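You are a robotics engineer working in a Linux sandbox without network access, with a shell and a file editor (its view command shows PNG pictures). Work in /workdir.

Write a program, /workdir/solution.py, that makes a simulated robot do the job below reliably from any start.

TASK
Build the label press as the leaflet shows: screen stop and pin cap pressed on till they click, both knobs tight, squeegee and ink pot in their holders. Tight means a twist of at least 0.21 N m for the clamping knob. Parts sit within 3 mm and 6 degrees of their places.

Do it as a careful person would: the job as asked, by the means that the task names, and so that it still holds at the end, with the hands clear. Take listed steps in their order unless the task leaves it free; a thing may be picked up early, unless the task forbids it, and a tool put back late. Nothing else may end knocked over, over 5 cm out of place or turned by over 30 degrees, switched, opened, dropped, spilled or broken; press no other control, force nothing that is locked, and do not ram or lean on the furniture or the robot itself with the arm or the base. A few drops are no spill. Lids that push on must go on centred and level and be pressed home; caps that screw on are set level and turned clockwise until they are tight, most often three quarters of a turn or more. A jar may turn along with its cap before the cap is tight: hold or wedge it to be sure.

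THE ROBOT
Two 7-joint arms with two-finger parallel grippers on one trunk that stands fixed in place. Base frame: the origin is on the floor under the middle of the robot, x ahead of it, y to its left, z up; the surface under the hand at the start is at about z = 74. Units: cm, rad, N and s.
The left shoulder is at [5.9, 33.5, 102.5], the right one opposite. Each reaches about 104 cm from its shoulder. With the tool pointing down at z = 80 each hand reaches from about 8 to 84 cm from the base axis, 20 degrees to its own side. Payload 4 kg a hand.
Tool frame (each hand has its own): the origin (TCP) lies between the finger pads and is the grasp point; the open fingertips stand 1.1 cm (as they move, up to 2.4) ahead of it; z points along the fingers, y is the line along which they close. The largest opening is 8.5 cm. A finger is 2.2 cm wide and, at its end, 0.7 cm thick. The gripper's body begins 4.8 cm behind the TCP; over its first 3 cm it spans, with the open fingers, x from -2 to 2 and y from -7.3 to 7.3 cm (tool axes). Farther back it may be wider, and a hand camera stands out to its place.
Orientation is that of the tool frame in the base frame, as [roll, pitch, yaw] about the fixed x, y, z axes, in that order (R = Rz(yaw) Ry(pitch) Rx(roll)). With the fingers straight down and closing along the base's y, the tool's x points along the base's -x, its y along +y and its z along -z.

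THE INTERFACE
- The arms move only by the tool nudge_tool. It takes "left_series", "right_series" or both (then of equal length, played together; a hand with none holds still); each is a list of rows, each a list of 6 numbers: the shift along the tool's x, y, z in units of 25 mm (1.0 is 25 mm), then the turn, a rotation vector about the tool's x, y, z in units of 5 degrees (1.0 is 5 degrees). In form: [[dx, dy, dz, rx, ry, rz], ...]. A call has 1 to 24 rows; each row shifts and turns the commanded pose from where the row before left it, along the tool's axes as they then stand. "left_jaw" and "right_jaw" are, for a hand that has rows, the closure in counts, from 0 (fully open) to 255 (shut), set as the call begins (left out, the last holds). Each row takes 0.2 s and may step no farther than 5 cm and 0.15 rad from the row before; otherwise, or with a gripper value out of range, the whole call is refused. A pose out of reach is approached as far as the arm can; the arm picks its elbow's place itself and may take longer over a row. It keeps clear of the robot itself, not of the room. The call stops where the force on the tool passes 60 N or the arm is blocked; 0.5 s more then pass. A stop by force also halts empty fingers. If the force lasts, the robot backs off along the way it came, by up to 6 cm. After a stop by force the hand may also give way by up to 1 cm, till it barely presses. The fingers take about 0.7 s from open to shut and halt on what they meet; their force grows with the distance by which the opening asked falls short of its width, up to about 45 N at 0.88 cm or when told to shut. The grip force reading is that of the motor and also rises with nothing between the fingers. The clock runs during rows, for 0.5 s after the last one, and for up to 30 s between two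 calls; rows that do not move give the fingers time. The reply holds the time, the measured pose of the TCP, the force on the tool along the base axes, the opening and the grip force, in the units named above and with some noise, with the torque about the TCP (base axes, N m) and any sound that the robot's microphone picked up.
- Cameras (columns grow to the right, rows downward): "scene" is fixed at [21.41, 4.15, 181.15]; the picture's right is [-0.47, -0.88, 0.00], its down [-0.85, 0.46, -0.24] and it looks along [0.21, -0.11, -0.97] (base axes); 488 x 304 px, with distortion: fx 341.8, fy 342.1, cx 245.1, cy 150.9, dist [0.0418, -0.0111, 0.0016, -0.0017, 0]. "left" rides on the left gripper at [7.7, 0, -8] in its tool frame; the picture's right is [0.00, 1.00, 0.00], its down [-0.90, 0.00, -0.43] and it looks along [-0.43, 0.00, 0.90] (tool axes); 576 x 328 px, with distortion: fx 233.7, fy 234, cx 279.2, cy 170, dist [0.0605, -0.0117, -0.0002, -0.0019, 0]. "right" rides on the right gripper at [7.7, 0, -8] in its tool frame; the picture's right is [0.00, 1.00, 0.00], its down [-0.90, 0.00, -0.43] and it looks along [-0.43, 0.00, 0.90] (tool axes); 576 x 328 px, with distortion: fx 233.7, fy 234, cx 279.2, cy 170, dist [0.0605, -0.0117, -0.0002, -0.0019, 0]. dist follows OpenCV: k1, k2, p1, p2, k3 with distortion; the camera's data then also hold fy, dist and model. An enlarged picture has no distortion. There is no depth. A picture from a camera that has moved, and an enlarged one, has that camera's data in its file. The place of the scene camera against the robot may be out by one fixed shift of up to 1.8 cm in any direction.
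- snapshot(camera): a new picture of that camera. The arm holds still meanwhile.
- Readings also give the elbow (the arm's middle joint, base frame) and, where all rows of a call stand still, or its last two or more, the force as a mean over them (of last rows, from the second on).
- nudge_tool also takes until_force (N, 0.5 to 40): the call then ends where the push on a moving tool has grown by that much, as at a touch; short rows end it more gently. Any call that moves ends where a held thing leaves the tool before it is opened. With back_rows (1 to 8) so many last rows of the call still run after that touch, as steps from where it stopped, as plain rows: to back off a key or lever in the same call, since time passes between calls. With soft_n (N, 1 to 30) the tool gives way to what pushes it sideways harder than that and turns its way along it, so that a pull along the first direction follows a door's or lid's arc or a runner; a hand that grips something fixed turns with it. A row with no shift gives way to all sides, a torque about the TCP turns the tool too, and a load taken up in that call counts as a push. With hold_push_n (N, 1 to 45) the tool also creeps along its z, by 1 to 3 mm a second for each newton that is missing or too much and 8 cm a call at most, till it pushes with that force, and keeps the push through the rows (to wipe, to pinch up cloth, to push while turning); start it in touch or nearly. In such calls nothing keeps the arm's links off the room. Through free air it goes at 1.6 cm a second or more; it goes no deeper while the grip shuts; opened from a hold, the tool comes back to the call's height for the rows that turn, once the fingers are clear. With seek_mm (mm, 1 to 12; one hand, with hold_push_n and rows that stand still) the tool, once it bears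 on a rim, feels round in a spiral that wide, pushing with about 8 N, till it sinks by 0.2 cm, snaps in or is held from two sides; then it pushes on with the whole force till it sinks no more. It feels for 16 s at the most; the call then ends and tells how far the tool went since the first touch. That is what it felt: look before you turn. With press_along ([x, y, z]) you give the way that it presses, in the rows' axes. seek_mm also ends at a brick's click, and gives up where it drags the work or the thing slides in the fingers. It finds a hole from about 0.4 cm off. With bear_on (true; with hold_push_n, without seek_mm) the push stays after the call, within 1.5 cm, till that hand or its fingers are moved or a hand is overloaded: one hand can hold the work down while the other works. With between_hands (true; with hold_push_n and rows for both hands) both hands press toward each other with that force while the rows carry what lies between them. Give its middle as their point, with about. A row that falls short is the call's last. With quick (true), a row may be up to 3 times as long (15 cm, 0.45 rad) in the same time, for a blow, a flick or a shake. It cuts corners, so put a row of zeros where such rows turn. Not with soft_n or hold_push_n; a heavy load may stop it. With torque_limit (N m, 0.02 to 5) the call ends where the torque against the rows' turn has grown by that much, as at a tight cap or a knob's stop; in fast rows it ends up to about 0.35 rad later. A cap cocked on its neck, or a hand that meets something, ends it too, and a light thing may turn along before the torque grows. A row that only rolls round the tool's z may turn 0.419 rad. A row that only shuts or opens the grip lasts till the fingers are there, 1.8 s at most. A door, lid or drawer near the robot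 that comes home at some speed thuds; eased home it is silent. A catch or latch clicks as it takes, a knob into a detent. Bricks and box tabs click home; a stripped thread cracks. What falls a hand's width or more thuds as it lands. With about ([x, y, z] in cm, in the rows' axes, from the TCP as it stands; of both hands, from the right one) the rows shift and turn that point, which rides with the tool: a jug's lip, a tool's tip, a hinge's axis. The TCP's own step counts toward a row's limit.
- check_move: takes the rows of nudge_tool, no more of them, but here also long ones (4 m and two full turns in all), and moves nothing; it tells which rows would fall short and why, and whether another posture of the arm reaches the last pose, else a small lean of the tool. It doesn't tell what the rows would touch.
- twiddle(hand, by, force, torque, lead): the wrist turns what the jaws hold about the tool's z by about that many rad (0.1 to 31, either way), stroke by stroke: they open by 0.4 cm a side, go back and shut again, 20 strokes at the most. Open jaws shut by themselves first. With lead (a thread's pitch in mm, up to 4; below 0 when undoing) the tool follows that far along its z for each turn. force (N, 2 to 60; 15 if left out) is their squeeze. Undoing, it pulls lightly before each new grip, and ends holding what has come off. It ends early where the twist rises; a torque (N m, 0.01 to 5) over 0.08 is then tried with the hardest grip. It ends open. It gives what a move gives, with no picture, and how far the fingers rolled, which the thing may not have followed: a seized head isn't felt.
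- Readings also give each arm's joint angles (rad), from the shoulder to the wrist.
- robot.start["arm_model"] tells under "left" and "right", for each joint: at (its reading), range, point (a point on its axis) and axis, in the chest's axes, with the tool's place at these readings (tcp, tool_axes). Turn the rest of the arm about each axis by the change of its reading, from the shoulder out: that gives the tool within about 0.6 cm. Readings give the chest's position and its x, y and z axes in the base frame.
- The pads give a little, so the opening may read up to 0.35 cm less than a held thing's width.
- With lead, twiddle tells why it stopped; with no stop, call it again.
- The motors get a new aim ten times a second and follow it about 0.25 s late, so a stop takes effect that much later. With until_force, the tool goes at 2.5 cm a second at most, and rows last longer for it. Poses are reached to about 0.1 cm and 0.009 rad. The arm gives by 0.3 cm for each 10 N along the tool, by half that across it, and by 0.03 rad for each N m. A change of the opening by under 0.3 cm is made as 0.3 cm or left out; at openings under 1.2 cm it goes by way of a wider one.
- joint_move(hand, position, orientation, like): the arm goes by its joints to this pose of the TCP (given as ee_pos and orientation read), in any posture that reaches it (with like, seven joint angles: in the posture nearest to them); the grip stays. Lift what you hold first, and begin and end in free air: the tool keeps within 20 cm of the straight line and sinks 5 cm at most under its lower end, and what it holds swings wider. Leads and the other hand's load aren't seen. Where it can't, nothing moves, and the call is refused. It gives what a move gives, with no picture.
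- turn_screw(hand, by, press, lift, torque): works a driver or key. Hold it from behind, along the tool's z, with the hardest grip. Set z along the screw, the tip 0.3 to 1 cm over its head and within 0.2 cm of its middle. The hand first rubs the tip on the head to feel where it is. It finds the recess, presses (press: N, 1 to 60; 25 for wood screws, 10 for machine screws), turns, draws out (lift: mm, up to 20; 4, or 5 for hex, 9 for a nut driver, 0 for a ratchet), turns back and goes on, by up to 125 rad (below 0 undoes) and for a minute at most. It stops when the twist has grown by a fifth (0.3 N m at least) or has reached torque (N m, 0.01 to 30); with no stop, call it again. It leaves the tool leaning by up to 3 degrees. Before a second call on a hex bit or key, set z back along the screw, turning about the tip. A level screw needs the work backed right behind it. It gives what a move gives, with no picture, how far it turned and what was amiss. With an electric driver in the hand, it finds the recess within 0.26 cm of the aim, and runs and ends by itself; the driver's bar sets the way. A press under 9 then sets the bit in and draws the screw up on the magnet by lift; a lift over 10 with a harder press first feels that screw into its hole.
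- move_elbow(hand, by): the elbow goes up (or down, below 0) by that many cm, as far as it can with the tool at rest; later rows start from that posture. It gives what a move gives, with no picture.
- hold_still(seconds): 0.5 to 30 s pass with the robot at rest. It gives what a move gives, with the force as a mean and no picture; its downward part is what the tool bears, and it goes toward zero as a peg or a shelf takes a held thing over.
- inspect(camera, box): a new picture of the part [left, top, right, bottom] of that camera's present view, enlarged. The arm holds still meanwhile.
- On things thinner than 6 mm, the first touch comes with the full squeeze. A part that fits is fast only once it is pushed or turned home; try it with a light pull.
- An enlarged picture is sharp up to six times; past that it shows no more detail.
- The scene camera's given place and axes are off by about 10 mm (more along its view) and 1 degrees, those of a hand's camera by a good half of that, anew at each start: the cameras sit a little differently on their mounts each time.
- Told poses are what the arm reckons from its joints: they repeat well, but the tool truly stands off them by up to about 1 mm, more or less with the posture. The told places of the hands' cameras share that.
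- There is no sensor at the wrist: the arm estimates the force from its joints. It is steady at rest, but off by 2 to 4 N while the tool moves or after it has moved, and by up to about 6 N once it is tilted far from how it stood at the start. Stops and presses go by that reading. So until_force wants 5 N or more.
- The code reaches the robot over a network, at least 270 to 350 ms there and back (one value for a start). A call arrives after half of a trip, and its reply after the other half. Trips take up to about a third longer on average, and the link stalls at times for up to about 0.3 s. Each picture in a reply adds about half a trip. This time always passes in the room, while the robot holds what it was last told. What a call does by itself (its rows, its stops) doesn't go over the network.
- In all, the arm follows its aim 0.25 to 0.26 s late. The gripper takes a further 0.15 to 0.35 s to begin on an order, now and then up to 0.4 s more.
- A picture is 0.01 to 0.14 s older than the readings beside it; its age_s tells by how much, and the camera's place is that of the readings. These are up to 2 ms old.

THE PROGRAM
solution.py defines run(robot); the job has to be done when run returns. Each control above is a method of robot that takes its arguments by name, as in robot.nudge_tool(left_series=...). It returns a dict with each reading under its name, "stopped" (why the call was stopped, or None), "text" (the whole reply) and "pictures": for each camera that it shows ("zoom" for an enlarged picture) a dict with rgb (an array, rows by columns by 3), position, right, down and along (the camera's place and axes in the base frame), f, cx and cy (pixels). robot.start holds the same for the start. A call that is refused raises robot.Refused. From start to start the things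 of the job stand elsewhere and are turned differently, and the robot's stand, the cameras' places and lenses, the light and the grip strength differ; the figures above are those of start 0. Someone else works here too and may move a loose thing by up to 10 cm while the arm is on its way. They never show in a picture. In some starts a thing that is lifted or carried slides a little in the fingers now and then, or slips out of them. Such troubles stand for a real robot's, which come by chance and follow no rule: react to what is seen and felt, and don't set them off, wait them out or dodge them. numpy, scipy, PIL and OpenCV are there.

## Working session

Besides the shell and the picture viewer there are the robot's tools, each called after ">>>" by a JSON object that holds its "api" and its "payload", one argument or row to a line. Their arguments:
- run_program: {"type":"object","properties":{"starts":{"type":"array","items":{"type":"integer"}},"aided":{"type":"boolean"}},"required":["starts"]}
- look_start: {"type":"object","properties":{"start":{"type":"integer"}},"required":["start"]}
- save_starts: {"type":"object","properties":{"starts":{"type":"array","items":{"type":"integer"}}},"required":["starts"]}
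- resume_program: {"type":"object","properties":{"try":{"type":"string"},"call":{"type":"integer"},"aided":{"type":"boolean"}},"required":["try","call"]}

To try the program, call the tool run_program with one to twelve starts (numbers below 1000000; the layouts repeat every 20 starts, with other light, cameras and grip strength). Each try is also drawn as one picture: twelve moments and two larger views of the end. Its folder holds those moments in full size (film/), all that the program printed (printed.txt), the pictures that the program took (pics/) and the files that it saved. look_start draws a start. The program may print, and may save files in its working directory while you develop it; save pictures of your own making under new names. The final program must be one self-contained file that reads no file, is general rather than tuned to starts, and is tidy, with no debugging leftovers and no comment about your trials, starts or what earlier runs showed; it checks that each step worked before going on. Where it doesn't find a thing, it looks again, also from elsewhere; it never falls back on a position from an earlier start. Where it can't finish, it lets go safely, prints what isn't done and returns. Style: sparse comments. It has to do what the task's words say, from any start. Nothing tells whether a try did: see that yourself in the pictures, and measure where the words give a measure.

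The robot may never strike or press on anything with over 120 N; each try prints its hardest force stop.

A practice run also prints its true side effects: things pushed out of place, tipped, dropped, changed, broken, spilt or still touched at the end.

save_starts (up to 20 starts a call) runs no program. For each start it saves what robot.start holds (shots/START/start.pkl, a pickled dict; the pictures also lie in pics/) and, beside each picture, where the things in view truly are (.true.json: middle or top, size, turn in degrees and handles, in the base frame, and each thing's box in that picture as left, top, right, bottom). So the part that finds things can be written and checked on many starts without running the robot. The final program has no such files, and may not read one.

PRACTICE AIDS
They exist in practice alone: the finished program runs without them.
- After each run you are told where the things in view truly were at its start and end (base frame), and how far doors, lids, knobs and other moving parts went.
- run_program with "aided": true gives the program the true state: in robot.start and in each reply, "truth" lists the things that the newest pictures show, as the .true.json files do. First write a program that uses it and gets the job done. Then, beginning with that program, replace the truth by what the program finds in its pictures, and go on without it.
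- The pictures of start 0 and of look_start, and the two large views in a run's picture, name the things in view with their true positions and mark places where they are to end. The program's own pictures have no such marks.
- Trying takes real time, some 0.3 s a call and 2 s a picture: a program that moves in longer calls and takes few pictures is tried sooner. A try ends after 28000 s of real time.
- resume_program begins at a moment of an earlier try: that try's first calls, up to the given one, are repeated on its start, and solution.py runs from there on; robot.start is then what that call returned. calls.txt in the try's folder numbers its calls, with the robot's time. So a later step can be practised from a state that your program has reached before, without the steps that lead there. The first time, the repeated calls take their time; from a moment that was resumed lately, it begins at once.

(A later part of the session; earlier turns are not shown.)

```bash
cd /workdir && cat src/d_hand.py
```

```text
# ---------------------------------------------------------------- the arms

OPEN = 8.5
ALOFT = TABLE + 27


class Trouble(Exception):
    """A step went wrong in a way that a fresh look and a new try may mend."""


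class Dropped(Trouble):
    pass


class Moved(Trouble):
    pass


class Shifted(Trouble):
    pass


class Blocked(Trouble):
    pass


class Lost(Trouble):
    pass


def fingertip(width):
    """How far the fingertips stand ahead of the TCP at this opening."""
    return math.sqrt(5.7 ** 2 - (width / 2 - 0.55) ** 2) - 3.25


def finger_outlines(width):
    y, z = width / 2, fingertip(width)
    pad = np.array([[y, z - 4], [y + 1.3, z - 4], [y + 1.3, z - 0.9], [y + 0.7, z], [y, z]])
    links = np.array([[0.6, -9], [7, -9], [max(7, y + 3.1), -6.5], [y + 3.1, z - 4.1], [y + 1.3, z - 3.6], [y, z - 3.8], [0.6, -7]])
    return (pad, 1.1), (links, 1.85)


@functools.lru_cache(None)
def finger_shape(width):
    s = Shape()
    for (outline, half), side in itertools.product(finger_outlines(width), (1, -1)):
        s.prism(outline * (side, 1), -half, half, ALONG_X, top=0, foot=0, side=0)
    return s.done()


def box_points(low, high, pitch):
    grid = np.meshgrid(*[np.linspace(a, b, math.ceil((b - a) / pitch) + 1) for a, b in zip(low, high)])
    P = np.stack(grid, -1).reshape(-1, 3)
    return P[(np.isclose(P, low) | np.isclose(P, high)).any(1)]


@functools.lru_cache(None)
def hand_points(width):
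    """Points on the skin of the fingers, and of the rest of the hand up to the wrist."""
    groups = []
    for (outline, half), pitch in zip(finger_outlines(width), (0.55, 1.2)):
        ring = np.vstack([np.linspace(a, b, math.ceil(norm(b - a) / pitch), endpoint=False)
                          for a, b in zip(outline, np.roll(outline, -1, 0))])
        groups.append(np.array([(x, side * y, z) for x in np.linspace(-half, half, 4) for y, z in ring for side in (1, -1)]))
    body = [groups[1], box_points((-1.8, -2.4, -6), (1.8, 2.4, -4.8), 1.2), box_points((-5.8, -2.5, -11.6), (-3, 2.5, -8), 1.8),
            box_points((6.4, -2.3, -11.5), (10, 2.3, -7.8), 1.8), box_points((4, -4.6, -17), (7.8, 4.6, -14), 3)]
    body += [np.c_[circle(3.9 if z > -13 else 4.9, 12), np.full(12, z)] for z in np.arange(-10, -37, -3.0)]
    return groups[0], np.vstack(body)


class Arm:
    """The arm's reach, from the joint model taken as a shoulder, an elbow and a wrist."""

    SWIVELS = np.radians([0, -15, 15, -30, 30])

    def __init__(self, model, chest):
        self.limits = np.array(model["range"])
        points, axes, T = [], [], np.eye(4)
        for point, axis, at in zip(np.array(model["point"]), unit(model["axis"]), model["at"]):
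            points.append(apply(T, point))
            axes.append(T[:3, :3] @ axis)
            T = T @ frame(point) @ spin(-at * axis) @ frame(-point)
        self.signs = np.sign(np.array(axes)[::2, 2])
        self.home = T[:3, :3] @ np.array(model["tool_axes"]).T
        self.shoulder = np.array(model["point"][1]) + chest
        self.upper, self.fore = points[3][2] - points[1][2], points[5][2] - points[3][2]
        self.tool = apply(T, model["tcp"])[2] - points[5][2]

    def postures(self, poses):
        """Joint angles for each pose and each swivel of the elbow, and the shoulder's distance from the wrist."""
        d = poses[:, :3, 3] - poses[:, :3, 2] * self.tool - self.shoulder
        stretch = np.linalg.norm(d, axis=1)
        D = np.clip(stretch, 12, self.upper + self.fore - 0.01)[:, None, None]
        d = unit(d)[:, None]
        up = unit(Z - d * d[..., 2:])
        out = np.cos(self.SWIVELS)[:, None] * up + np.sin(self.SWIVELS)[:, None] * np.cross(d, up)
        a = (self.upper ** 2 - self.fore ** 2 + D * D) / (2 * D)
        elbow = a * d + np.sqrt(self.upper ** 2 - a * a) * out
        z1, z2 = unit(elbow), unit(D * d - elbow)
        y = unit(np.cross(z1, z2))
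        upper = np.stack([np.cross(y, z1), y, z1], -1)
        wrist = np.stack([np.cross(y, z2), y, z2], -2) @ (poses[:, None, :3, :3] @ self.home.T)

        def ball(M):
            return np.arctan2(M[..., 1, 2], M[..., 0, 2]), np.arccos(np.clip(M[..., 2, 2], -1, 1)), np.arctan2(M[..., 2, 1], -M[..., 2, 0])

        q = np.stack([*ball(upper), np.arccos(np.clip((z1 * z2).sum(-1), -1, 1)), *ball(wrist)], -1)
        q[..., ::2] *= self.signs
        return q, stretch

    def elbow_top(self, T):
        return self.shoulder[2] + self.upper * math.cos(self.postures(T[None])[0][0, 0, 1])

    def ease(self, poses):
        """A cost for each pose that grows near the joints' ends and is infinite out of reach, and its posture."""
        poses = np.array(poses).reshape(-1, 4, 4)
        q, stretch = self.postures(poses)
        room = np.minimum(q - self.limits[:, 0], self.limits[:, 1] - q)
        cost = (np.clip(0.35 - room, 0, None) ** 2).sum(-1) * 12 + np.abs(self.SWIVELS) * 0.5
        cost += np.clip(0.3 - q[..., 5], 0, None) * 2 + np.clip(np.abs(q[..., 4]) - 1.6, 0, None)
        cost[room.min(-1) < 0.07] = np.inf
        k = cost.argmin(1)
        i = np.arange(len(k))
        far = stretch - (self.upper + self.fore - 5)
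        x, y, _ = (poses[:, :3, 3] - poses[:, :3, 2] * self.tool).T
        near_trunk = np.clip(9 + 0.35 * np.clip(-y * np.sign(self.shoulder[1]), 0, None) - x, 0, 12)
        return cost[i, k] + 0.35 * near_trunk + np.where(far > 4, np.inf, np.clip(far, 0, None) * 0.15), q[i, k]


def swing(A, B, lap=0, step=4.8, turn=0.145):
    """Poses from A to B in steps that a row may take; lap 1 rolls the long way round."""
    axis = np.cross(A[:3, 2], B[:3, 2])
    tilt = unit(axis) * math.atan2(norm(axis), A[:3, 2] @ B[:3, 2])
    roll = rotvec((rot(tilt) @ A[:3, :3]).T @ B[:3, :3])[2]
    roll -= lap * math.copysign(2 * math.pi, roll)
    shift = B[:3, 3] - A[:3, 3]
    n = max(1, math.ceil(max(norm(shift) / step, math.hypot(norm(tilt), roll) / turn)))
    return [frame(A[:3, 3] + s * shift, rot(s * tilt) @ A[:3, :3] @ rot(s * roll * Z)) for s in np.arange(1, n + 1) / n]


def rows_through(poses):
    steps = [inv(A) @ B for A, B in zip(poses, poses[1:])]
    return [[float(x) for x in np.r_[S[:3, 3] / 2.5, rotvec(S[:3, :3]) / rad(5)].round(5)] for S in steps]


class Hand:
    def __init__(self, job, name):
        self.job, self.robot, self.name = job, job.robot, name
        start = self.robot.start
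        self.arm = Arm(start["arm_model"][name], np.array(start["chest position"]))
        self.side = 1 if name == "left" else -1
        self.fix, self.offset, self.bias, self.mounts = np.eye(4), np.eye(4), np.zeros(3), []
        self.held, self.grip, self.width, self.tint = None, None, 0.0, None
        self.parked, self.mean, self.usual = False, self.told, np.zeros(3)
        self.lens = start["pictures"][name]
        self.first = self.take_in(self.lens)

    def reading(self, what):
        return np.array(self.job.state[f"{self.name}_{what}"], float)

    @property
    def opening(self):
        return float(self.reading("opening"))

    @property
    def told(self):
        return frame(self.reading("ee_pos"), Rotation.from_euler("xyz", self.reading("orientation")).as_matrix())

    @property
    def T(self):
        """The tool's pose, in the terms of the camera's last picture; offset is what the base's look has added."""
        return self.offset @ shifted(self.told, self.bias)

    @property
    def load(self):
        """The held thing's corners."""
        return apply(self.T @ self.grip, self.held.shape.corners)

    @property
    def camera(self):
        return self.T @ self.mount @ self.fix

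    def take_in(self, pic):
        view = View(pic, self.fix, self.tint)
        if len(self.mounts) < 12:
            self.mounts.append(inv(self.told) @ view.told)
            mounts = np.array(self.mounts)
            self.mount = frame(mounts[:, :3, 3].mean(0), Rotation.from_matrix(mounts[:, :3, :3]).mean().as_matrix())
        view.mount, view.fingers = self.mount, [finger_shape(round(self.opening, 1))]
        self.bias = view.tool[:3, 3] - self.told[:3, 3]
        view.told = self.offset @ view.told
        return view

    def picture(self, points=None, margin=1.0):
        """The whole view, or an enlargement round these points."""
        lens = self.lens
        h, w = lens["rgb"].shape[:2]
        if points is not None:
            C = apply(inv(self.camera), np.reshape(points, (-1, 3)))
            C = C[C[:, 2] > 2]
        if points is None or not len(C):
            return self.take_in(self.job.call("snapshot", camera=self.name)["pictures"][self.name])
        xy = C[:, :2] / C[:, 2:]
        r2 = np.minimum((xy * xy).sum(1, keepdims=True), 2.5)
        k1, k2 = lens.get("dist", (0, 0))[:2]
        uv = xy * (1 + k1 * r2 + k2 * r2 * r2) * lens["f"] + (lens["cx"], lens["cy"])
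        pad = margin * lens["f"] / C[:, 2].mean()
        low, high = np.clip(uv.min(0) - pad, 0, (w, h)), np.clip(uv.max(0) + pad, 0, (w, h))
        size = np.array([w, h]) * np.clip(((high - low) / (w, h)).max(), 1 / 6, 1)
        low = np.clip((low + high - size) / 2, 0, (w, h) - size)
        box = [int(v) for v in (*low, *(low + size))]
        return self.take_in(self.job.call("inspect", camera=self.name, box=box)["pictures"]["zoom"])

    def play(self, rows, jaw=None, **options):
        if jaw is not None:
            options[f"{self.name}_jaw"] = int(np.clip(round(255 * (1 - jaw / OPEN)), 0, 255))
        for k in range(0, len(rows), 24):
            reply = self.job.call("nudge_tool", **{f"{self.name}_series": rows[k:k + 24]}, **options)
            self.reckon(rows[k:k + 24])
            if reply["stopped"]:
                break
        return reply

    def reckon(self, rows):
        """Each move ends with an error of its own; mean is the pose about which they scatter."""
        for row in np.array(rows):
            self.mean = self.mean @ frame(row[:3] * 2.5, rot(row[3:] * rad(5)))
        miss = gap(self.mean, self.told)
        self.mean = nudged(self.mean, miss * (0.35 if norm(miss[:3]) < 0.17 and norm(miss[3:]) < 0.012 else 1))

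    def rows_to(self, T, step):
        A = self.offset @ shifted(self.mean, self.bias)
        return rows_through([A, *swing(A, T, step=step)])

    def line(self, T, step=4.8, jaw=None, rest=0, **options):
        return self.play(self.rows_to(T, step) + [[0.0] * 6] * rest, jaw, **options)

    def set_jaw(self, width):
        return self.play([[0.0] * 6], width)

    def push(self, T, force, step=0.25):
        """Moves on to T, slowly, till the push has grown by force."""
        reply = self.line(T, max(step, norm(gap(self.T, T)[:3]) / 22), until_force=force)
        self.check()
        return reply

    def bear(self, way, force, rows=3, **options):
        """Presses along the way with this force."""
        reply = self.play([[0.0] * 6] * rows, hold_push_n=force, press_along=(way @ self.T[:3, :3]).tolist(), **options)
        self.check()
        return reply

    def at(self, T, within=0.6):
        d = gap(self.T, T)
        return norm(d[:3]) < within and norm(d[3:]) < within * 0.05

    def can_follow(self, poses):
        keep = np.unique(np.linspace(0, len(poses) - 1, min(24, len(poses))).round().astype(int))
        rows = rows_through([self.T] + [poses[k] for k in keep])
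        return "fall short" not in self.robot.check_move(**{f"{self.name}_series": rows})["text"]

    def can_reach(self, T):
        """Whether the robot has any posture for this pose."""
        text = self.robot.check_move(**{f"{self.name}_series": rows_through([self.T, *swing(self.T, T, step=25, turn=0.5)])})["text"]
        return "fall short" not in text or "another posture" in text

    def roll_room(self, poses):
        """How near the last joint would come to its end along the poses."""
        q = self.arm.postures(np.array([self.T, *poses]))[0][:, 0]
        wrist = np.unwrap(q[:, 6] + np.cos(np.minimum(q[:, 5], math.pi / 2)) * np.unwrap(q[:, 4]))
        now = self.reading("joint angles")
        end = now[6] + math.cos(min(abs(now[5]), math.pi / 2)) * now[4] + wrist[-1] - wrist[0]
        return self.arm.limits[6, 1] - abs(end)

    def skin(self, T, width, every=2):
        P = np.vstack(hand_points(round(width, 1)))[::every]
        if self.held:
            P = np.r_[P, apply(self.grip, self.held.shape.corners)]
        return apply(T, P)

    def hull(self):
        """A tree of points on the whole arm as it stands."""
        joints = self.arm.shoulder, self.reading("elbow"), self.T[:3, 3] - self.T[:3, 2] * self.arm.tool
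        ball = unit(box_points((-1, -1, -1), (1, 1, 1), 0.7)) * 5.2
        links = [P + ball for A, B in zip(joints, joints[1:]) for P in np.linspace(A, B, 14)]
        return cKDTree(np.vstack([self.skin(self.T, self.opening, 1), *links]))

    def routes(self, T, width):
        """Ways to T over everything on the table and round the other arm, simplest first."""
        A, job = self.T, self.job
        other = job.other(self).hull()

        def apart(P):
            return other.query(self.skin(P, width), distance_upper_bound=6)[0].min()

        least = min(4.5, apart(A) - 0.7, apart(T) - 0.7)
        lift = max(TABLE + 9.0 - self.skin(P, width)[:, 2].min() + P[2, 3] for P in (A, *swing(A, T, step=20, turn=0.4)))
        middle = (A[:3, 3] + T[:3, 3]) / 2 - self.arm.shoulder
        detours = [None] + [self.arm.shoulder[:2] + unit(middle[:2]) * r for r in (45, 35)]
        asides = (0,) if job.other(self).parked else (0, 12, 22)
        for extra, aside, via, lap in itertools.product((0, 3, 7, 14), asides, detours, (0, 1)):
            B, C = (shifted(P, Z * max(0, lift + extra - P[2, 3])) for P in (A, T))
            near = [norm(P[:3, 3] - job.other(self).T[:3, 3]) < 45 for P in (A, T)]
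            E, F = (shifted(P, Y * self.side * aside * k) for P, k in zip((B, C), near))
            bend = np.zeros(3) if via is None else np.r_[via - (E[:2, 3] + F[:2, 3]) / 2, 0]
            length = norm(F[:3, 3] - E[:3, 3]) + 1e-3
            cruise = swing(E, F, lap, step=4.8 * length / (length + 3.2 * norm(bend)))
            cruise = [shifted(P, bend * math.sin(math.pi * (k + 1) / len(cruise))) for k, P in enumerate(cruise)]
            if len(cruise) > 70 or self.roll_room(cruise) < -0.35:
                continue
            up, out, back, down = (swing(P, Q) if norm(gap(P, Q)) > 0.05 else [] for P, Q in ((A, B), (B, E), (F, C), (C, T)))
            route = up + out + cruise + back + down
            if (all(job.clearance(self.skin(P, width), 1.2, [self.held]) >= 1.2 for P in (out + cruise + back)[:-1])
                    and all(apart(P) >= least for P in route)):
                yield route

    def travel(self, T, jaw=None, then=(), alone=True):
        """Carries the tool to T, in a posture from which the poses in then can be reached."""
        onward = [P for A, B in zip([T, *then], then) for P in swing(A, B)]
        if alone:
            self.job.make_way(self)
        self.parked, self.offset = False, frame(self.usual)
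        # High up the shoulder is near its dead point, and straight moves wind the arm up.
        high = not self.held and self.T[2, 3] > ALOFT - 1
        if high or not self.glide(T, jaw, onward) or (self.wound > 1.8 and not self.held):
            self.reposture(T)
            if not self.glide(T, jaw, onward):
                raise Trouble(f"the {self.name} arm can't get there")
        if alone and 0.7 < self.wound < 1.5:
            self.check(self.job.call("move_elbow", hand=self.name, by=0.7 * (self.arm.elbow_top(self.T) - self.reading("elbow")[2])))
        if not self.at(T) or (onward and not self.can_follow(onward)):
            raise Trouble(f"the {self.name} arm can't get there")

    @property
    def wound(self):
        return abs(self.reading("joint angles")[2])

    def glide(self, T, jaw, onward):
        for route in itertools.islice(self.routes(T, max(self.opening, jaw or 0)), 4):
            if self.can_follow(route + onward):
                self.check(self.play(rows_through([self.T, *route]), jaw))
                if not self.at(T):
                    self.check(self.line(T))
                return True
        return False

    def reposture(self, T):
        """Goes by the joints, elbow up, to somewhere over T."""
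        inward = np.r_[self.arm.shoulder[:2] - T[:2, 3], 0]
        aloft = [shifted(T, Z * max(0, ALOFT - T[2, 3]) * k + inward * pull) for k, pull in ((1, 0), (1, 0.12), (0.6, 0), (1, 0.25), (1, -0.3))]
        choices = [(P, q) for P, cost, q in zip(aloft, *self.arm.ease(aloft))
                   if cost < np.inf and self.job.clearance(self.skin(P, OPEN), 4, [self.held]) >= 4][:2]
        out = self.T[:3, 3] - self.arm.shoulder
        hub = frame([*(self.arm.shoulder[:2] + unit(out[:2]) * 36), ALOFT + 6], self.T[:3, :3])
        for start in (shifted(self.T, Z * max(0, ALOFT - self.T[2, 3])), hub):
            if choices and not self.at(start, 1.5):
                self.check(self.line(start))
            for P, q in choices:
                try:
                    self.check(self.job.call("joint_move", hand=self.name, position=P[:3, 3].tolist(), like=q.tolist(),
                                             orientation=Rotation.from_matrix(P[:3, :3]).as_euler("xyz").tolist()))
                except self.robot.Refused:
                    continue
                return self.reckon([])

    def check(self, reply=None):
        if self.held and self.opening < self.width - 0.45:
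            raise Dropped(f"the {self.held.name} slipped out of the fingers")
        if reply and reply["stopped"]:
            raise Trouble(f"the {self.name} arm was stopped: {reply['stopped']}")
        return reply

    def looking(self, point, distance, azimuth, tilt, roll=0.0):
        """The tool's pose for a view of the point, tilted from straight down toward the azimuth."""
        R = rot(Z * azimuth) @ rot(-Y * tilt) @ np.c_[-Y, -X, -Z] @ rot(Z * roll)
        return frame(point - R[:, 2] * distance, R) @ inv(self.mount)
```

```bash
cd /workdir && cat src/e_plan.py
```

```text
# ---------------------------------------------------------------- choosing a hand and a grasp

HOVER = 7.0


@functools.lru_cache(None)
def grasps_of(kind):
    """Poses of the tool in the part's frame, their widths and costs, and which of them are spares."""
    found, shallow = [], [(*pinch, least - 0.25, least - 0.75) for *pinch, _, least in kind.pinches]
    for spare, pinches in enumerate((kind.pinches, kind.spares + shallow)):
        for middle, axis, width, most, least in pinches:
            skin = np.vstack(hand_points(round(width + 0.5, 1)))
            pads = [np.array([(x, y, fingertip(width) - 1.25 + z) for x in span(0.9, 0.3) for z in span(1, 0.25)])
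                    for y in (width / 2 - 0.35, 0.35 - width / 2)]
            for angle, side, bite in itertools.product(range(0, 360, 15), (1, -1), np.arange(most, least - 0.01, -0.25)):
                z, y = rot(axis * rad(angle)) @ np.roll(axis, 1), side * axis
                G = frame(middle + z * (bite - fingertip(width)), np.c_[np.cross(y, z), y, z])
                holds = not spare or all(kind.shape.distance(apply(G, pad), 0) < 0 for pad in pads)
                if holds and kind.shape.distance(apply(G, skin), 0.05) >= 0.05:
                    found.append((G, width, 0.7 * (most - bite) * (1 + spare) + 0.3 * abs(math.sin(2 * rad(angle))) + spare, bool(spare)))
    return tuple(np.array(column) for column in zip(*found))


@functools.lru_cache(None)
def hand_corners(width):
    return tuple(P[ConvexHull(P).vertices] for P in hand_points(width))


class Plan:
    """The hand takes the thing with the tool at grasp in its frame, and brings it to the target."""

    def __init__(self, cost, planner, hand, j, turn, target, final):
        self.cost, self.planner, self.hand, self.turn, self.target, self.final = cost, planner, hand, turn, target, final
        self.key, self.grasp, self.width = (planner.kind, hand, j), planner.G[j], planner.widths[j]


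class Planner:
    """A keen planner makes do with spare pinches, more slant and less room round the fingers."""

    def __init__(self, job, thing, keen=False):
        self.job, self.thing, self.kind, self.keen = job, thing, thing.kind, keen
        self.G, self.widths, self.costs, self.spare = grasps_of(thing.kind)
        self.slant, self.play, self.margin = (0.6, 0.5, 0.05) if keen else (0.3, 0.9, 0.1)

    def candidates(self, T):
        """The pairs of a like turn and a grasp that come from above and keep off the table, and the tool's poses."""
        tools = T @ self.kind.alike[:, None] @ self.G
        fine = (abs(tools[..., 2, 1]) < self.slant) & (tools[..., 2, 2] < -0.3) & (self.keen | ~self.spare)
        for width in set(self.widths):
            i, j = np.nonzero(fine & (self.widths == width))
            for P, margin in zip(hand_corners(round(width, 1)), (0.1, 0.5)):
                fine[i, j] &= (tools[i, j, 2, :3] @ P.T).min(1, initial=99) + tools[i, j, 2, 3] > self.job.level + margin
        i, j = np.nonzero(fine)
        return i, j, tools[i, j]

    def strain(self, hand, tools):
        tilt = np.arccos(np.clip(-tools[:, 2, 2], -1, 1))
        return hand.arm.ease(tools)[0] + 0.6 * tilt ** 2 + 4 * abs(tools[:, 2, 1])

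    def room(self, tool, width, least):
        fingers, body = hand_points(round(min(width, OPEN), 1))
        return min(self.job.clearance(apply(tool, fingers), least + 0.1, [self.thing]),
                   self.job.clearance(apply(tool, body), least + 0.45, [self.thing]) - 0.35) >= least

    def options(self, hand, way, spare, least):
        """For each grasp its cost along the way, and the like turn of the part that makes it so."""
        i, j, tools = self.candidates(way[-1])
        moves = [T @ inv(way[-1]) for T in way]
        strain = np.max([self.strain(hand, move @ tools) for move in moves], 0)
        cost, turn = np.full(len(self.G), np.inf), np.zeros(len(self.G), int)
        for k in strain.argsort()[:np.isfinite(strain).sum()]:
            if cost[j[k]] == np.inf and all(self.room(move @ tools[k], self.widths[j[k]] + extra, least)
                                            for move, extra in [(moves[-1], 0), *((move, spare) for move in moves[::-1])]):
                cost[j[k]], turn[j[k]] = strain[k], i[k]
        return cost, turn

    def on_table(self, hand, T):
        return self.options(hand, [shifted(T, Z * h) for h in (HOVER, HOVER / 2, 0)], self.play, self.margin)

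    def rough(self, hand, T):
        """The costs of on_table, were nothing in the way."""
        _, j, tools = self.candidates(T)
        cost = np.full(len(self.G), np.inf)
        np.minimum.at(cost, j, self.strain(hand, tools))
        return cost

    def halts(self):
        """Poses on the table in which the thing might be set down and gripped anew."""
        kind, now = self.kind, self.thing.T[2, :3]
        usual = (kind.alike[:, :3, :3] @ kind.rests[0][2, :3] @ now).max() > 0.95
        for spot in self.job.free_spots(self.thing):
            for rest in kind.all_rests[:1 if usual else None]:
                for yaw in np.arange(0, kind.period(rest) - 0.01, rad(20)):
                    yield frame([*spot, self.job.level], rot(Z * yaw)) @ rest

    def refuges(self, hand):
        """The halts at which the hand can set the thing down as it holds it now, easiest first."""
        found = []
        for T in self.halts():
            T = max(T @ self.kind.alike, key=lambda P: P[2, :3] @ hand.grip[2, :3] * -1 - abs(P[2, :3] @ hand.grip[1, :3]))
            for P in (T, frame(T[:3, 3]) @ spin(Z * math.pi) @ frame(R=T[:3, :3])):
                tool = P @ inv(hand.grip)
                found.append((self.strain(hand, tool[None])[0] + norm(gap(hand.T, tool) * (0.02, 0.02, 0, 0.3, 0.3, 0.3)), P, tool))
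        found.sort(key=lambda f: f[0])
        return [P for cost, P, tool in found[:40] if cost < np.inf and self.room(shifted(tool, Z * 0.6), hand.width + 1, 0.0)]

    def plan(self, way, handicaps):
        """The next move toward the end of the way: straight there, or to a halt on the table."""
        hands, bans = self.job.hands, self.job.bans
        own = np.array([[cost + bans.get((self.kind, hand, j), 0) for j, cost in enumerate(self.costs)] for hand in hands])
        pick, pick_turn = map(np.array, zip(*[self.on_table(hand, self.thing.T) for hand in hands]))
        place, place_turn = map(np.array, zip(*[Planner(self.job, self.thing).options(hand, way, 0.7, 0.02) for hand in hands]))
        place += handicaps
        if self.kind is KNOB:
            place[:, self.G[:, 2, 2] > -0.999] = np.inf  # it is turned in the grasp that sets it on
        if place.min() == np.inf:
            raise Blocked(f"the fingers have no room to fit the {self.kind.name}")
        pick, target, final = pick + own + 2 * self.keen, way[-1], True
        cost = (pick + place).min()
        note("plan", self.kind.name, self.keen, np.isfinite(pick).sum(1), np.isfinite(place).sum(1), (pick + place).min(1).round(2))  #dev
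        if cost > 5 and pick.min() < np.inf:
            halt = self.relay(pick, place, own)
            if halt and halt[0] + 2.5 < cost:
                (_, target, place, place_turn), cost, final = halt, halt[0] + 2.5, False
        h, j = np.unravel_index((pick + place).argmin(), pick.shape)
        return Plan(cost, self, hands[h], j, self.kind.alike[pick_turn[h, j]], target @ self.kind.alike[place_turn[h, j]], final)

    def relay(self, pick, place, own):
        """The best first halt on a way over up to three: its cost, its pose, and the costs and turns of the grasps there."""
        halts, hands = list(self.halts()), self.job.hands
        if not halts:
            return None
        M, checked = np.array([[self.rough(hand, T) for hand in hands] for T in halts]), {}
        for attempt in range(26):
            onward = place
            for _ in range(3):
                rest = (M + own + onward).min((1, 2))
                onward = np.minimum(place, (M + rest[:, None, None] + 2.5).min(0))
            total = (pick + M).min((1, 2)) + rest
            k = total.argmin() if attempt < 25 else min(checked, key=total.__getitem__)
            if total[k] == np.inf:
                return None
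            if k in checked:
                note("relay", total[k].round(2), halts[k][:3, 3].round(1), halts[k][2, :3].round(2))  #dev
                return total[k], halts[k], M[k], checked[k]
            M[k], checked[k] = map(np.array, zip(*[self.on_table(hand, halts[k]) for hand in hands]))
```

```bash
cd /workdir && cat src/h_job.py
```

```text
# ---------------------------------------------------------------- the job

class Seat:
    """A part's place on the base, the way that it goes in and how deep. A free part may stand at any turn."""

    def __init__(self, kind, place, depth, way=-Z, on_head=False, free=False, drop=0.0, slack=0.45):
        self.kind, self.place, self.depth, self.way = kind, frame(place), depth, way
        self.on_head, self.free, self.drop, self.slack = on_head, free, drop, slack
        self.thing, self.done = None, False

    def allows(self, off):
        along = off[:3] @ self.way
        return abs(along) < self.slack and norm(off[:3] - along * self.way) < 0.45 and norm(off[3:]) < 0.1


HEAD_PLACE = frame((0, HINGE_Y, 5.3))
GIVE = 1.1  # how far the arm yields before the base slides


def seats():
    return [Seat(STOP, (0, -10.7, PLATE), 1.6, free=True), Seat(POST, (0, -3.2, PLATE), 1.8), Seat(PLATEN, (0, -3.2, 3.8), 1.0),
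            *(Seat(BLOCK, (x, HINGE_Y, PLATE), 1.8) for x in (-5.35, 5.35)), Seat(HEAD, HEAD_PLACE[:3, 3], 2.9),
            Seat(PIN, (-6.22, HINGE_Y, HINGE_Z), 13.65, X, free=True, slack=3.4),
            Seat(CAP, (6.25, HINGE_Y, HINGE_Z), 1.3, -X, free=True, slack=0.7),
            Seat(SCREEN, (0, -1.6, 6.1), 2.6, on_head=True), Seat(BAR, (0, 7, 6.5), 2.2, on_head=True, drop=0.5),
            *(Seat(KNOB, (x, 7, 7.6), 1.1, on_head=True, free=True, drop=0.45, slack=0.85) for x in (-3, 3)),
            Seat(POT, (8.9, -5, PLATE), 1.2, free=True), Seat(SQUEEGEE, (-9.3, -5, PLATE), 3.0)]


class Job(Handler):
    def __init__(self, robot):
        super().__init__(robot)
        self.seats, self.tried, self.failures = seats(), None, []

    def seat(self, kind):
        return next(seat for seat in self.seats if seat.kind is kind)

    def part(self, kind):
        return self.seat(kind).thing

    def goal(self, seat, near=None):
        """Where the part belongs; of the poses that are alike, the one nearest to near."""
        T = (self.part(HEAD).T @ inv(HEAD_PLACE) if seat.on_head else self.base.T) @ seat.place
        if near is None:
            return T
        T = max(T @ seat.kind.alike, key=lambda P: np.trace(P[:3, :3].T @ near[:3, :3]))
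        if seat.free:
            axis = np.abs(seat.way)
            T = T @ spin(axis * (rotvec(T[:3, :3].T @ near[:3, :3]) @ axis))
        return T

    def way(self, seat):
        return self.base.T[:3, :3] @ seat.way

    def register(self, hand, views):
        """Corrects the hand's pose by the look of the base, so that both are known in the same terms."""
        prior = np.array([0.2, 0.2, 0.1, 0.005, 0.005, 0.01])
        fit = settle(BASE.shape, self.base.T, views, prior, (span(0.6), span(0.6), span(0.15, 0.15)), self.bodies([self.base]),
                     frame(views[0].eye))
        note("register", gap(self.base.T, fit.T).round(3), round(fit.support, 2), round(fit.count))  #dev
        if fit.count < 60:
            return
        if fit.support < (0.28 if fit.count > 250 else 0.18):
            raise Shifted("the base is not where it was")
        move = self.base.T @ inv(fit.T)
        hand.offset = move @ hand.offset
        for view in views:
            view.told = move @ view.told
        if fit.support > 0.45 and fit.count > 300:
            hand.usual = hand.usual + (apply(hand.offset, self.base.mid) - self.base.mid - hand.usual) * (0.3, 0.3, 0)

    def follow_head(self, views):
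        """The head has some play on its blocks, and what lies on it goes along."""
        head = self.part(HEAD)
        prior = np.array([0.2, 0.15, 0.03, 0.005, 0.005, 0.01])
        home = self.base.T @ HEAD_PLACE
        fit = settle(head.shape, nudged(home, gap(home, head.T) * (1, 1, 0, 0, 0, 0.5)), views, prior, (span(0.4), span(0.3), [0]),
                     self.near(head.mid, 12, [head, self.base]))
        note("head", gap(HEAD_PLACE, inv(self.base.T) @ fit.T).round(3), round(fit.support, 2), round(fit.count))  #dev
        if fit.count > 60 and fit.support > 0.3:
            move = nudged(home, gap(home, fit.T) * (1, 1, 0, 0, 0, 1)) @ inv(head.T)
            for thing in [head] + [seat.thing for seat in self.seats if seat.on_head and seat.thing]:
                thing.T = move @ thing.T

    def look(self, hand, seat, points, margin=1.5):
        """The whole view and an enlargement of these points, in the base's terms."""
        views = [hand.picture(), hand.picture(points, margin)]
        self.register(hand, views)
        if seat.on_head:
            self.follow_head(views)
        return views

    def aim(self, hand, seat, back):
        """The tool's pose that holds the part so far before its place."""
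        return shifted(self.goal(seat, hand.T @ hand.grip), -self.way(seat) * back) @ inv(hand.grip)

    def short(self, hand, seat):
        """How far the held part still has to go."""
        short = (self.aim(hand, seat, 0) @ hand.grip - hand.T @ hand.grip)[:3, 3] @ self.way(seat)
        note("short", round(short, 2))  #dev
        return short

    def hands_toward(self, way):
        """The hands that can work from this side of the base without crossing the other."""
        return [hand for hand in self.hands if hand.side * way[1] > -0.4]

    def approach(self, seat):
        """The poses that the part passes on its way in."""
        goal, way = self.goal(seat), self.way(seat)
        backs = seat.depth + 2, seat.depth / 2 + 0.5, seat.drop
        return [shifted(goal, -way * backs[0] + Z * 3), *(shifted(goal, -way * back) for back in backs)]

    def handicaps(self, seat):
        """Costs, for each hand and grasp, of being the one that fits the part."""
        fit = self.hands_toward(-self.way(seat))
        costs = np.array([[20 * (hand not in fit) + 3 * max(0, self.failures.count((seat.kind, hand)) - 1)] for hand in self.hands])
        if seat.kind is CAP:
            # The other hand needs room at the far end of the pin.
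            return costs + [0.15 * (apply(G, hand_corners(2.5)[1]) @ seat.way).max() for G in grasps_of(CAP)[0]]
        return costs

    def present(self, seat):
        """Brings a part before its seat."""
        way = self.way(seat)
        plan = self.fetch(seat.kind, self.approach(seat), self.handicaps(seat))
        hand = plan.hand
        home = plan.target @ inv(hand.grip)
        stops = [shifted(home, -way * (seat.depth + 2 - seat.drop))]
        if seat.kind is PIN:
            # From where the pin sets out, its hand's camera does not see the base.
            stops = [shifted(home, Z * 4.5 - way * 2), shifted(stops[0], Z * 3), stops[0]]
        self.tried = plan
        hand.travel(stops[0], then=[*stops[1:], home])
        if stops[1:]:
            self.look(hand, seat, self.base.corners)
            for T in stops[1:]:
                hand.check(hand.line(T))
        return hand

    def line_up(self, hand, seat, helper=None):
        for _ in range(4):
            points = np.r_[hand.load, hand.load + self.way(seat) * 3]
            self.regard(hand, [self.look(eye, seat, points, 1.0)[1] for eye in (helper, hand) if eye])
            tool = self.aim(hand, seat, seat.depth + 0.7)
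            off = apply(tool @ hand.grip, seat.kind.shape.corners) - hand.load
            note("line up", gap(hand.T @ hand.grip, tool @ hand.grip).round(3))  #dev
            if norm(gap(hand.T, tool)[3:]) > 0.6:
                raise Trouble(f"the {seat.kind.name} has turned in the fingers")
            hand.check(hand.line(tool, 1.0))
            if np.linalg.norm(off, axis=1).max() < 0.3:
                return

    def advance(self, hand, seat, back, force):
        """Pushes the part on till it is so far before its place, feeling for the hole where it sticks."""
        for seek in (3, 4, None):
            hand.push(self.aim(hand, seat, back - 0.12), force)
            if self.short(hand, seat) < back + 0.22:
                return True
            if seek is None:
                return False
            hand.bear(self.way(seat), force + 3, seek_mm=seek)
            if self.short(hand, seat) < back + 0.26:
                return True
            hand.offset = shifted(hand.offset, self.aside(hand, seat))

    def aside(self, hand, seat):
        """The shift across the way that would put the held part on its line."""
        d, way = (self.aim(hand, seat, 0) @ hand.grip - hand.T @ hand.grip)[:3, 3], self.way(seat)
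        return d - way * (d @ way)

    def draw_back(self, hand, seat):
        hand.line(shifted(hand.T, -self.way(seat) * max(0.5, seat.depth + 2 - self.short(hand, seat))), 1.0, until_force=25)
        hand.check()

    def insert(self, hand, seat, helper=None, force=9):
        for _ in range(3):
            self.line_up(hand, seat, helper)
            if self.advance(hand, seat, seat.drop, force):
                return
            self.draw_back(hand, seat)
        raise Trouble(f"the {seat.kind.name} does not go in")

    def release(self, hand, seat):
        thing = hand.held
        self.let_go(hand, 0.6)
        thing.T, thing.fitted, seat.thing = self.goal(seat, thing.T), True, thing

    def examine(self, seat, views):
        """How far the part is off its place, in the base's axes; None if the pictures don't show it there."""
        thing = seat.thing
        others = self.near(thing.mid, 10, [thing])
        back = np.arange(0.6 if seat.way[0] else 0, -min(seat.depth, 3) - 0.3, -0.12)
        reach = [span(0.24, 0.12) if k == 0 else k * back for k in (self.way(seat) @ thing.T[:3, :3]).round()]
        turns = [spin(Z * a) for a in np.radians(range(0, 72, 8))] if seat.kind is KNOB else [np.eye(4)]
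        fit = settle(thing.shape, thing.T, views, np.array([0.12, 0.12, 0.15, 0.02, 0.02, 0.03]), reach, others, turns=turns)
        colour, shown, _ = Canvas(views[-1], thing.mid, 8).judge(thing.shape, fit.T, others)
        off = gap(inv(self.base.T) @ self.goal(seat, fit.T), inv(self.base.T) @ fit.T)
        note("examine", thing.name, off.round(3), round(fit.support, 2), round(fit.count), round(colour, 2), round(shown, 1))  #dev
        if fit.count < 40 or fit.support < (0.15 if colour > 0.55 and shown > 1 else 0.3):
            return None
        if seat.on_head and fit.support > 0.3 and norm(off[:3]) < 0.5:
            thing.T = nudged(thing.T, gap(thing.T, fit.T) * (1, 1, 0, 0, 0, 1))
        return off

    def offsets(self, seat, hand=None):
        """The part's offset as seen from where the hand stands, then from other sides."""
        if hand:
            hand.set_jaw(OPEN)
            yield self.examine(seat, self.look(hand, seat, seat.thing.corners))
        point = apply(seat.thing.T, seat.kind.pinches[0][0])
        for hand in self.look_round(point, 26, hand):
            yield self.examine(seat, self.look(hand, seat, seat.thing.corners))

    def confirm(self, seat, hand=None):
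        """Looks at a part that has been let go. One that is not in its place counts as loose again."""
        if not any(off is not None and seat.allows(off) for off in self.offsets(seat, hand)):
            self.forget(seat.thing, True)
            seat.thing = None
            raise Trouble(f"the {seat.kind.name} is not in its place")

    def shove(self, seat, short, beyond):
        """Pushes on the end of the pin or of its cap with the shut fingers."""
        way = self.way(seat)
        end = apply(self.goal(seat), (-1.9 if seat.kind is PIN else 2.16, 0, 0))
        hand = min(self.hands_toward(-way), key=lambda hand: norm((end - way * 20 - hand.arm.shoulder)[:2]))
        self.poke(hand, end - way * short, way)
        start = hand.T
        hand.push(shifted(start, way * (2 + short + beyond)), 14)
        hand.line(start, 1.0)
        hand.line(shifted(hand.T, Z * HOVER), 2.5)

    def centre_pin(self):
        """The pin can stand off along its axis, for the blocks can lean."""
        pin, cap, lead = self.seat(PIN), self.seat(CAP), 0.0
        for attempt, within in enumerate((0.16, 0.18, 0.2, 0.28)):
            seen = list(itertools.islice((off[0] for off in self.offsets(pin) if off is not None), 2))
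            off = np.mean(seen) if seen else 0.0
            note("centre pin", np.round(seen, 2))  #dev
            if abs(off) < within or (off > 0 and cap.thing is None):
                return
            if attempt < 3:
                lead = np.clip(lead - 0.8 * off * bool(attempt), -0.5, 0.5)
                self.shove(*((pin, -off, lead) if off < 0 else (cap, off, -lead)))
        raise Trouble("the hinge pin stays off its middle")

    def poke(self, hand, point, way, alone=True):
        """Brings the shut fingers 2 cm before the point, ready to push it along the way."""
        tips = np.array([(x, y, fingertip(0)) for x in (-1.1, 1.1) for y in (-0.7, 0.7)])
        poses, costs = [], []
        for yaw, lean, roll in itertools.product(np.radians(range(0, 360, 30)), np.radians([0, 20, 40, 60]), np.radians(range(0, 360, 90))):
            R = rot(Z * (heading(self.base.T) + yaw)) @ rot(-Y * lean) @ DOWN @ rot(Z * roll)
            reach = tips @ R.T @ way
            if R[:, 2] @ way > -0.01 and abs(R[:, 1] @ way) < 0.6:
                poses.append(frame(point - way * 2 - R @ tips[reach > reach.max() - 0.05].mean(0), R))
                costs.append(2 * abs(R[:, 1] @ way) + abs(lean - (0.35 if abs(way[2]) < 0.5 else 0)))
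        if not self.view_from(hand, poses, np.array(costs), alone, 0.0, 0.3, way * 3):
            raise Trouble("the fingers can't get there to push")

    def watch(self, hand, point, axis):
        """Brings the hand's camera to a low view of the point, across the axis."""
        across = math.atan2(axis[1], axis[0]) + math.pi / 2
        ways = list(itertools.product((22, 30), (0, math.pi), np.radians([0, -25, 25, -45, 45]), np.radians([65, 55, 45]), np.radians([0, 90, 180, 270])))
        poses = [hand.looking(point, distance, across + side + swerve, tilt, roll) for distance, side, swerve, tilt, roll in ways]
        costs = [distance / 30 + 1.5 * abs(swerve) + 2 * (1.2 - tilt) for distance, _, swerve, tilt, _ in ways]
        return self.view_from(hand, poses, np.array(costs), False)

    def fit_plain(self, seat):
        hand = self.present(seat)
        self.insert(hand, seat)
        self.release(hand, seat)
        return hand

    def holds_fast(self, hand, seat):
        """Tries the held part with a light pull."""
        start = hand.T
        fast = bool(hand.push(shifted(start, -self.way(seat) * 1.5), 6)["stopped"])
        if fast:
            hand.line(start, 0.5)
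        return fast

    def fit_stop(self, seat):
        hand, snaps = self.present(seat), self.snaps
        self.insert(hand, seat)
        for force in (22, 32, 42):
            if self.snaps <= snaps:
                hand.bear(-Z, force, 6)
        hand.bear(-Z, 1.5, 5)
        self.short(hand, seat)  #dev
        if self.snaps <= snaps and not self.holds_fast(hand, seat):
            raise Trouble("the screen stop does not click")
        self.release(hand, seat)
        return hand

    def slide_base(self, way, by):
        """Takes the base by its pillar and slides it along."""
        tools = [self.base.T @ frame((0, 6.4, 3.2 + fingertip(6)), rot(Z * yaw) @ DOWN) for yaw in (math.pi / 2, -math.pi / 2)]
        hand = self.stand_over(tools, 8)
        tool = min(tools, key=lambda T: norm(gap(T, hand.T)[3:]))
        self.register(hand, [hand.picture()])
        hand.check(hand.line(tool, 1.5, until_force=9))
        hand.set_jaw(0)
        hand.line(shifted(tool, way * (by + GIVE)), 0.3, rest=3)
        hand.line(shifted(hand.T, -way * GIVE), 0.5)
        hand.set_jaw(OPEN)
        self.move_base(shifted(self.base.T, way * (gap(tool, hand.T)[:3] @ way)))
        hand.line(shifted(hand.T, Z * 8), 2)
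        self.find_base_again()

    def pin_has_room(self, by):
        """Whether the pin could be put in, were the base so much farther along the pin's way."""
        pin, sketch = self.seat(PIN), copy.copy(self)
        sketch.things = [self.base, *(Thing(seat.kind, self.goal(seat)) for seat in self.seats if seat.kind in (BLOCK, HEAD)),
                         *(Thing(LEAFLET, shifted(leaflet.T, -self.way(pin) * by)) for leaflet in self.loose(LEAFLET))]
        planner = Planner(sketch, Thing(PIN, self.goal(pin)))
        return any(planner.options(hand, self.approach(pin), 0.7, 0.02)[0].min() < 3 for hand in self.hands_toward(-self.way(pin)))

    def clear_way(self):
        """Slides the bare base along, should the leaflet stand where the pin has to set out."""
        for spare in (0.5, 0.3, 0.2):
            by = next((by for by in np.arange(0, 9, 0.25) if self.pin_has_room(by - spare)), 0)
            note("clear way", by)  #dev
            if not by:
                return
            self.slide_base(self.way(self.seat(PIN)), by + 0.3)

    def fit_pin(self, seat):
        way, hand = self.way(seat), self.present(seat)
        helper = self.other(hand)
        self.insert(hand, seat, helper if self.watch(helper, self.goal(seat)[:3, 3] - way * 4, way) else None, 12)
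        self.park(helper)
        self.release(hand, seat)
        return hand

    def squeeze(self, hands, way, by, **options):
        """Moves the two hands toward each other, the first along the way, each by so much."""
        n = max(1, round(abs(by) / 0.05)) if by > 0 else 3
        rows = [[[*(sign * way @ hand.T[:3, :3] * by / n / 2.5).tolist(), 0, 0, 0]] * n for hand, sign in zip(hands, (1, -1))]
        self.call("nudge_tool", **{f"{hand.name}_series": series for hand, series in zip(hands, rows)}, **options)
        for hand in hands:
            hand.reckon([])
        return np.mean([-sign * way @ hand.reading("force") for hand, sign in zip(hands, (1, -1))])

    def fit_cap(self, seat):
        """The other hand backs the pin while the cap is pressed on."""
        way, hand = self.way(seat), self.present(seat)
        backer, snaps = self.other(hand), self.snaps
        self.poke(backer, apply(self.part(PIN).T, (-1.9, 0, 0)), -way, False)
        backing = shifted(backer.T, -way * 1.95)
        backer.line(backing, 0.25, until_force=7)
        try:
            self.insert(hand, seat)
            force = self.squeeze((hand, backer), way, 0)
            for _ in range(7):
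                if self.snaps <= snaps and force < 36:
                    force = self.squeeze((hand, backer), way, 0.4)
                    note("squeeze", round(force, 1))  #dev
            self.short(hand, seat)  #dev
            for _ in range(4):
                if force > 4:
                    force = self.squeeze((hand, backer), way, -0.035 * force)
                    note("ease", round(force, 1))  #dev
            if self.snaps <= snaps and not self.holds_fast(hand, seat):
                raise Trouble("the pin cap does not click")
            self.release(hand, seat)
            backer.line(backing, 0.25, until_force=10)
        except Trouble:
            if hand.held:
                self.draw_back(hand, seat)
                hand.grip = hand.grip @ END_FOR_END  # it may have been offered with its closed end
            raise
        finally:
            backer.line(shifted(backer.T, way * 2.5), 1.0)
        self.park(backer)
        return hand

    def fit_screen(self, seat):
        hand = self.present(seat)
        self.insert(hand, seat)
        square = self.base.T @ seat.place
        square[2, 3] = (hand.T @ hand.grip)[2, 3]
        hand.push(square @ inv(hand.grip), 7)
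        self.release(hand, seat)
        return hand

    def fit_knob(self, seat):
        hand = self.present(seat)
        self.insert(hand, seat, force=6)
        self.twiddle(hand, 6)
        self.release(hand, seat)
        return hand

    def twiddle(self, hand, angle):
        reply = self.call("twiddle", hand=hand.name, by=angle, torque=0.35, lead=0.8)
        hand.reckon([])
        return reply

    def stand_over(self, tools, rise):
        """Brings a hand to the easiest of these poses, but so much higher."""
        for hand in sorted(self.hands, key=lambda hand: (hand.parked, norm((tools[0][:3, 3] - hand.arm.shoulder)[:2]))):
            costs = np.array([0 if hand.parked else 0.2 * norm(gap(hand.T, T)[3:]) for T in tools])
            if self.view_from(hand, [shifted(T, Z * rise) for T in tools], costs, ahead=-Z * rise):
                return hand
        raise Trouble("neither hand can get over the press")

    def is_tight(self, hand):
        """Whether the knob between the open fingers withstands a twist well over the one that counts as tight."""
        for limit, turn in ((0.45, 0.3), (0.3, 0.6)):
            hand.set_jaw(0)
            if hand.opening < 2.2:
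                raise Trouble("the knob is not between the fingers")
            stopped = hand.play([[0, 0, 0, 0, 0, turn]] * round(3.6 / turn), torque_limit=limit)["stopped"]
            hand.set_jaw(4.6)
            if "torque" in str(stopped):
                return True
        return False

    def tighten(self, seat):
        grasps = [frame((0, 0, 3.6), rot(Z * yaw) @ DOWN) for yaw in np.radians(range(0, 360, 15))]
        hand = self.stand_over([self.goal(seat) @ G for G in grasps], 5)
        grasp = min(grasps, key=lambda G: norm(gap(self.goal(seat) @ G, hand.T)[3:]))
        self.look(hand, seat, self.part(HEAD).corners)
        tool, rolled = self.goal(seat) @ grasp, 0
        hand.check(hand.line(shifted(tool, Z * 2.5), jaw=4.8, rest=2))
        for _ in range(7):
            hand.check(hand.line(tool, 1.0, until_force=12))
            reply = self.twiddle(hand, 16)
            rolled += reply.get("fingers rolled", 12)
            if reply["stopped"] or rolled > 45:
                hand.check(hand.line(tool, 1.0, jaw=4.6, until_force=12))
                if self.is_tight(hand):
                    hand.line(shifted(hand.T, Z * HOVER), 2.5)
                    return hand
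        raise Trouble("the knob does not get tight")

    def square_up(self, seat):
        """The hinge has play. A pinch on the screen's side, where that belongs, brings it to the middle."""
        place, screen = self.base.T @ seat.place, seat.thing
        grasps = [frame((x, y, 0.45 + fingertip(1.6)), rot(Z * yaw) @ DOWN)
                  for x in (5.2, -5.2) for y in (-0.5, -3) for yaw in (math.pi / 2, -math.pi / 2)]
        planner, lead = Planner(self, screen), 0.0
        grasps = [G for G in grasps if planner.room(place @ G, 3.0, 0.2)]
        for attempt in range(4):
            hand = self.stand_over([place @ G for G in grasps], 9)
            views = self.look(hand, seat, screen.corners, 0.5)
            fit = settle(screen.shape, place, views, np.array([0.3, 0.3, 0.05, 0.02, 0.01, 0.05]), (span(0.7), span(0.3), [0]),
                         self.bodies([screen]), turns=[spin(Z * a) for a in span(0.06, 0.015)])
            off = (inv(place) @ fit.T)[0, 3]
            note("square", gap(np.eye(4), inv(place) @ fit.T).round(3), round(fit.support, 2), round(fit.count))  #dev
            if fit.support > 0.25:
                screen.T = nudged(place, gap(place, fit.T) * (1, 1, 0, 0, 0, 1))
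            if fit.support < 0.25 or abs(off) < (0.12, 0.15, 0.18, 0.28)[attempt]:
                return
            if attempt < 3:
                lead = np.clip(lead - off * (0.7 if attempt else 0.2), -0.3, 0.3)
                tool = place @ frame((lead, 0, 0)) @ min(grasps, key=lambda G: norm(gap(shifted(place @ G, Z * 9), hand.T)))
                hand.check(hand.line(shifted(tool, Z * 2.5), jaw=3.4, rest=2))
                hand.check(hand.line(tool, 1.0, until_force=9))
                hand.set_jaw(0)
                hand.set_jaw(3.0)
                hand.line(shifted(hand.T, Z * 4), 2)
        raise Trouble("the screen stays off its middle")

    def fit(self, seat):
        steps = {STOP: self.fit_stop, PIN: self.fit_pin, CAP: self.fit_cap, SCREEN: self.fit_screen, KNOB: self.fit_knob}
        if seat.thing is None:
            self.confirm(seat, steps.get(seat.kind, self.fit_plain)(seat))
        elif seat.kind is not KNOB:
            self.confirm(seat)
        if seat.kind in (PIN, CAP):
            self.centre_pin()
        if seat.kind is KNOB:
            self.confirm(seat, self.tighten(seat))
            if all(other.done for other in self.seats if other.kind is KNOB and other is not seat):
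                self.square_up(self.seat(SCREEN))
                self.centre_pin()

    def recover(self, trouble):
        """Empties the hands. A sort of part that has failed twice is looked at anew, as it may have been mistaken."""
        plan, self.tried = self.tried, None
        for hand in self.hands:
            self.unload(hand)
        if plan:
            self.shun(plan)
            kind = plan.key[0]
            self.failures.append((kind, plan.hand))
            for thing in self.loose(kind) if self.failures.count((kind, plan.hand)) > 1 else ():
                self.forget(thing, True)
        if isinstance(trouble, Shifted):
            self.find_base_again()

    def persist(self, step, *arguments):
        """Tries a step till it works, clearing up between the tries."""
        trouble = None
        for _ in range(7):
            checkpoint(self)  #dev
            try:
                if trouble:
                    self.recover(trouble)
                self.tried = None
                return step(*arguments)
            except Lost:
                raise
            except (Trouble, self.robot.Refused, ValueError, IndexError, np.linalg.LinAlgError, cv2.error) as new:
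                print(new)
                note(_tb.format_exc()) if not isinstance(new, Trouble) else None  #dev
                trouble = new
        raise trouble

    def build(self):
        if not self.surveyed:
            self.persist(self.survey)
            self.persist(self.clear_way)
        for seat in self.seats:
            if not seat.done:
                if seat.kind is SCREEN and self.upset:
                    self.persist(self.fit, self.seat(PLATEN))  # whatever fell may have knocked it off
                self.persist(self.fit, seat)
                seat.done = True

    def stand_clear(self):
        for step, hand in itertools.product((self.unload, self.park), self.hands):
            try:
                step(hand)
            except (Trouble, self.robot.Refused) as trouble:
                print(trouble)


def run(robot):
    job = Job(robot)
    try:
        job.build()
    except Exception as trouble:
        print("Stopping:", trouble)
        note(_tb.format_exc())  #dev
    job.stand_clear()
    left = [seat.kind.name for seat in job.seats if not seat.done]
    print("Not done: " + ", ".join(left) if left else "The press is built.")
```

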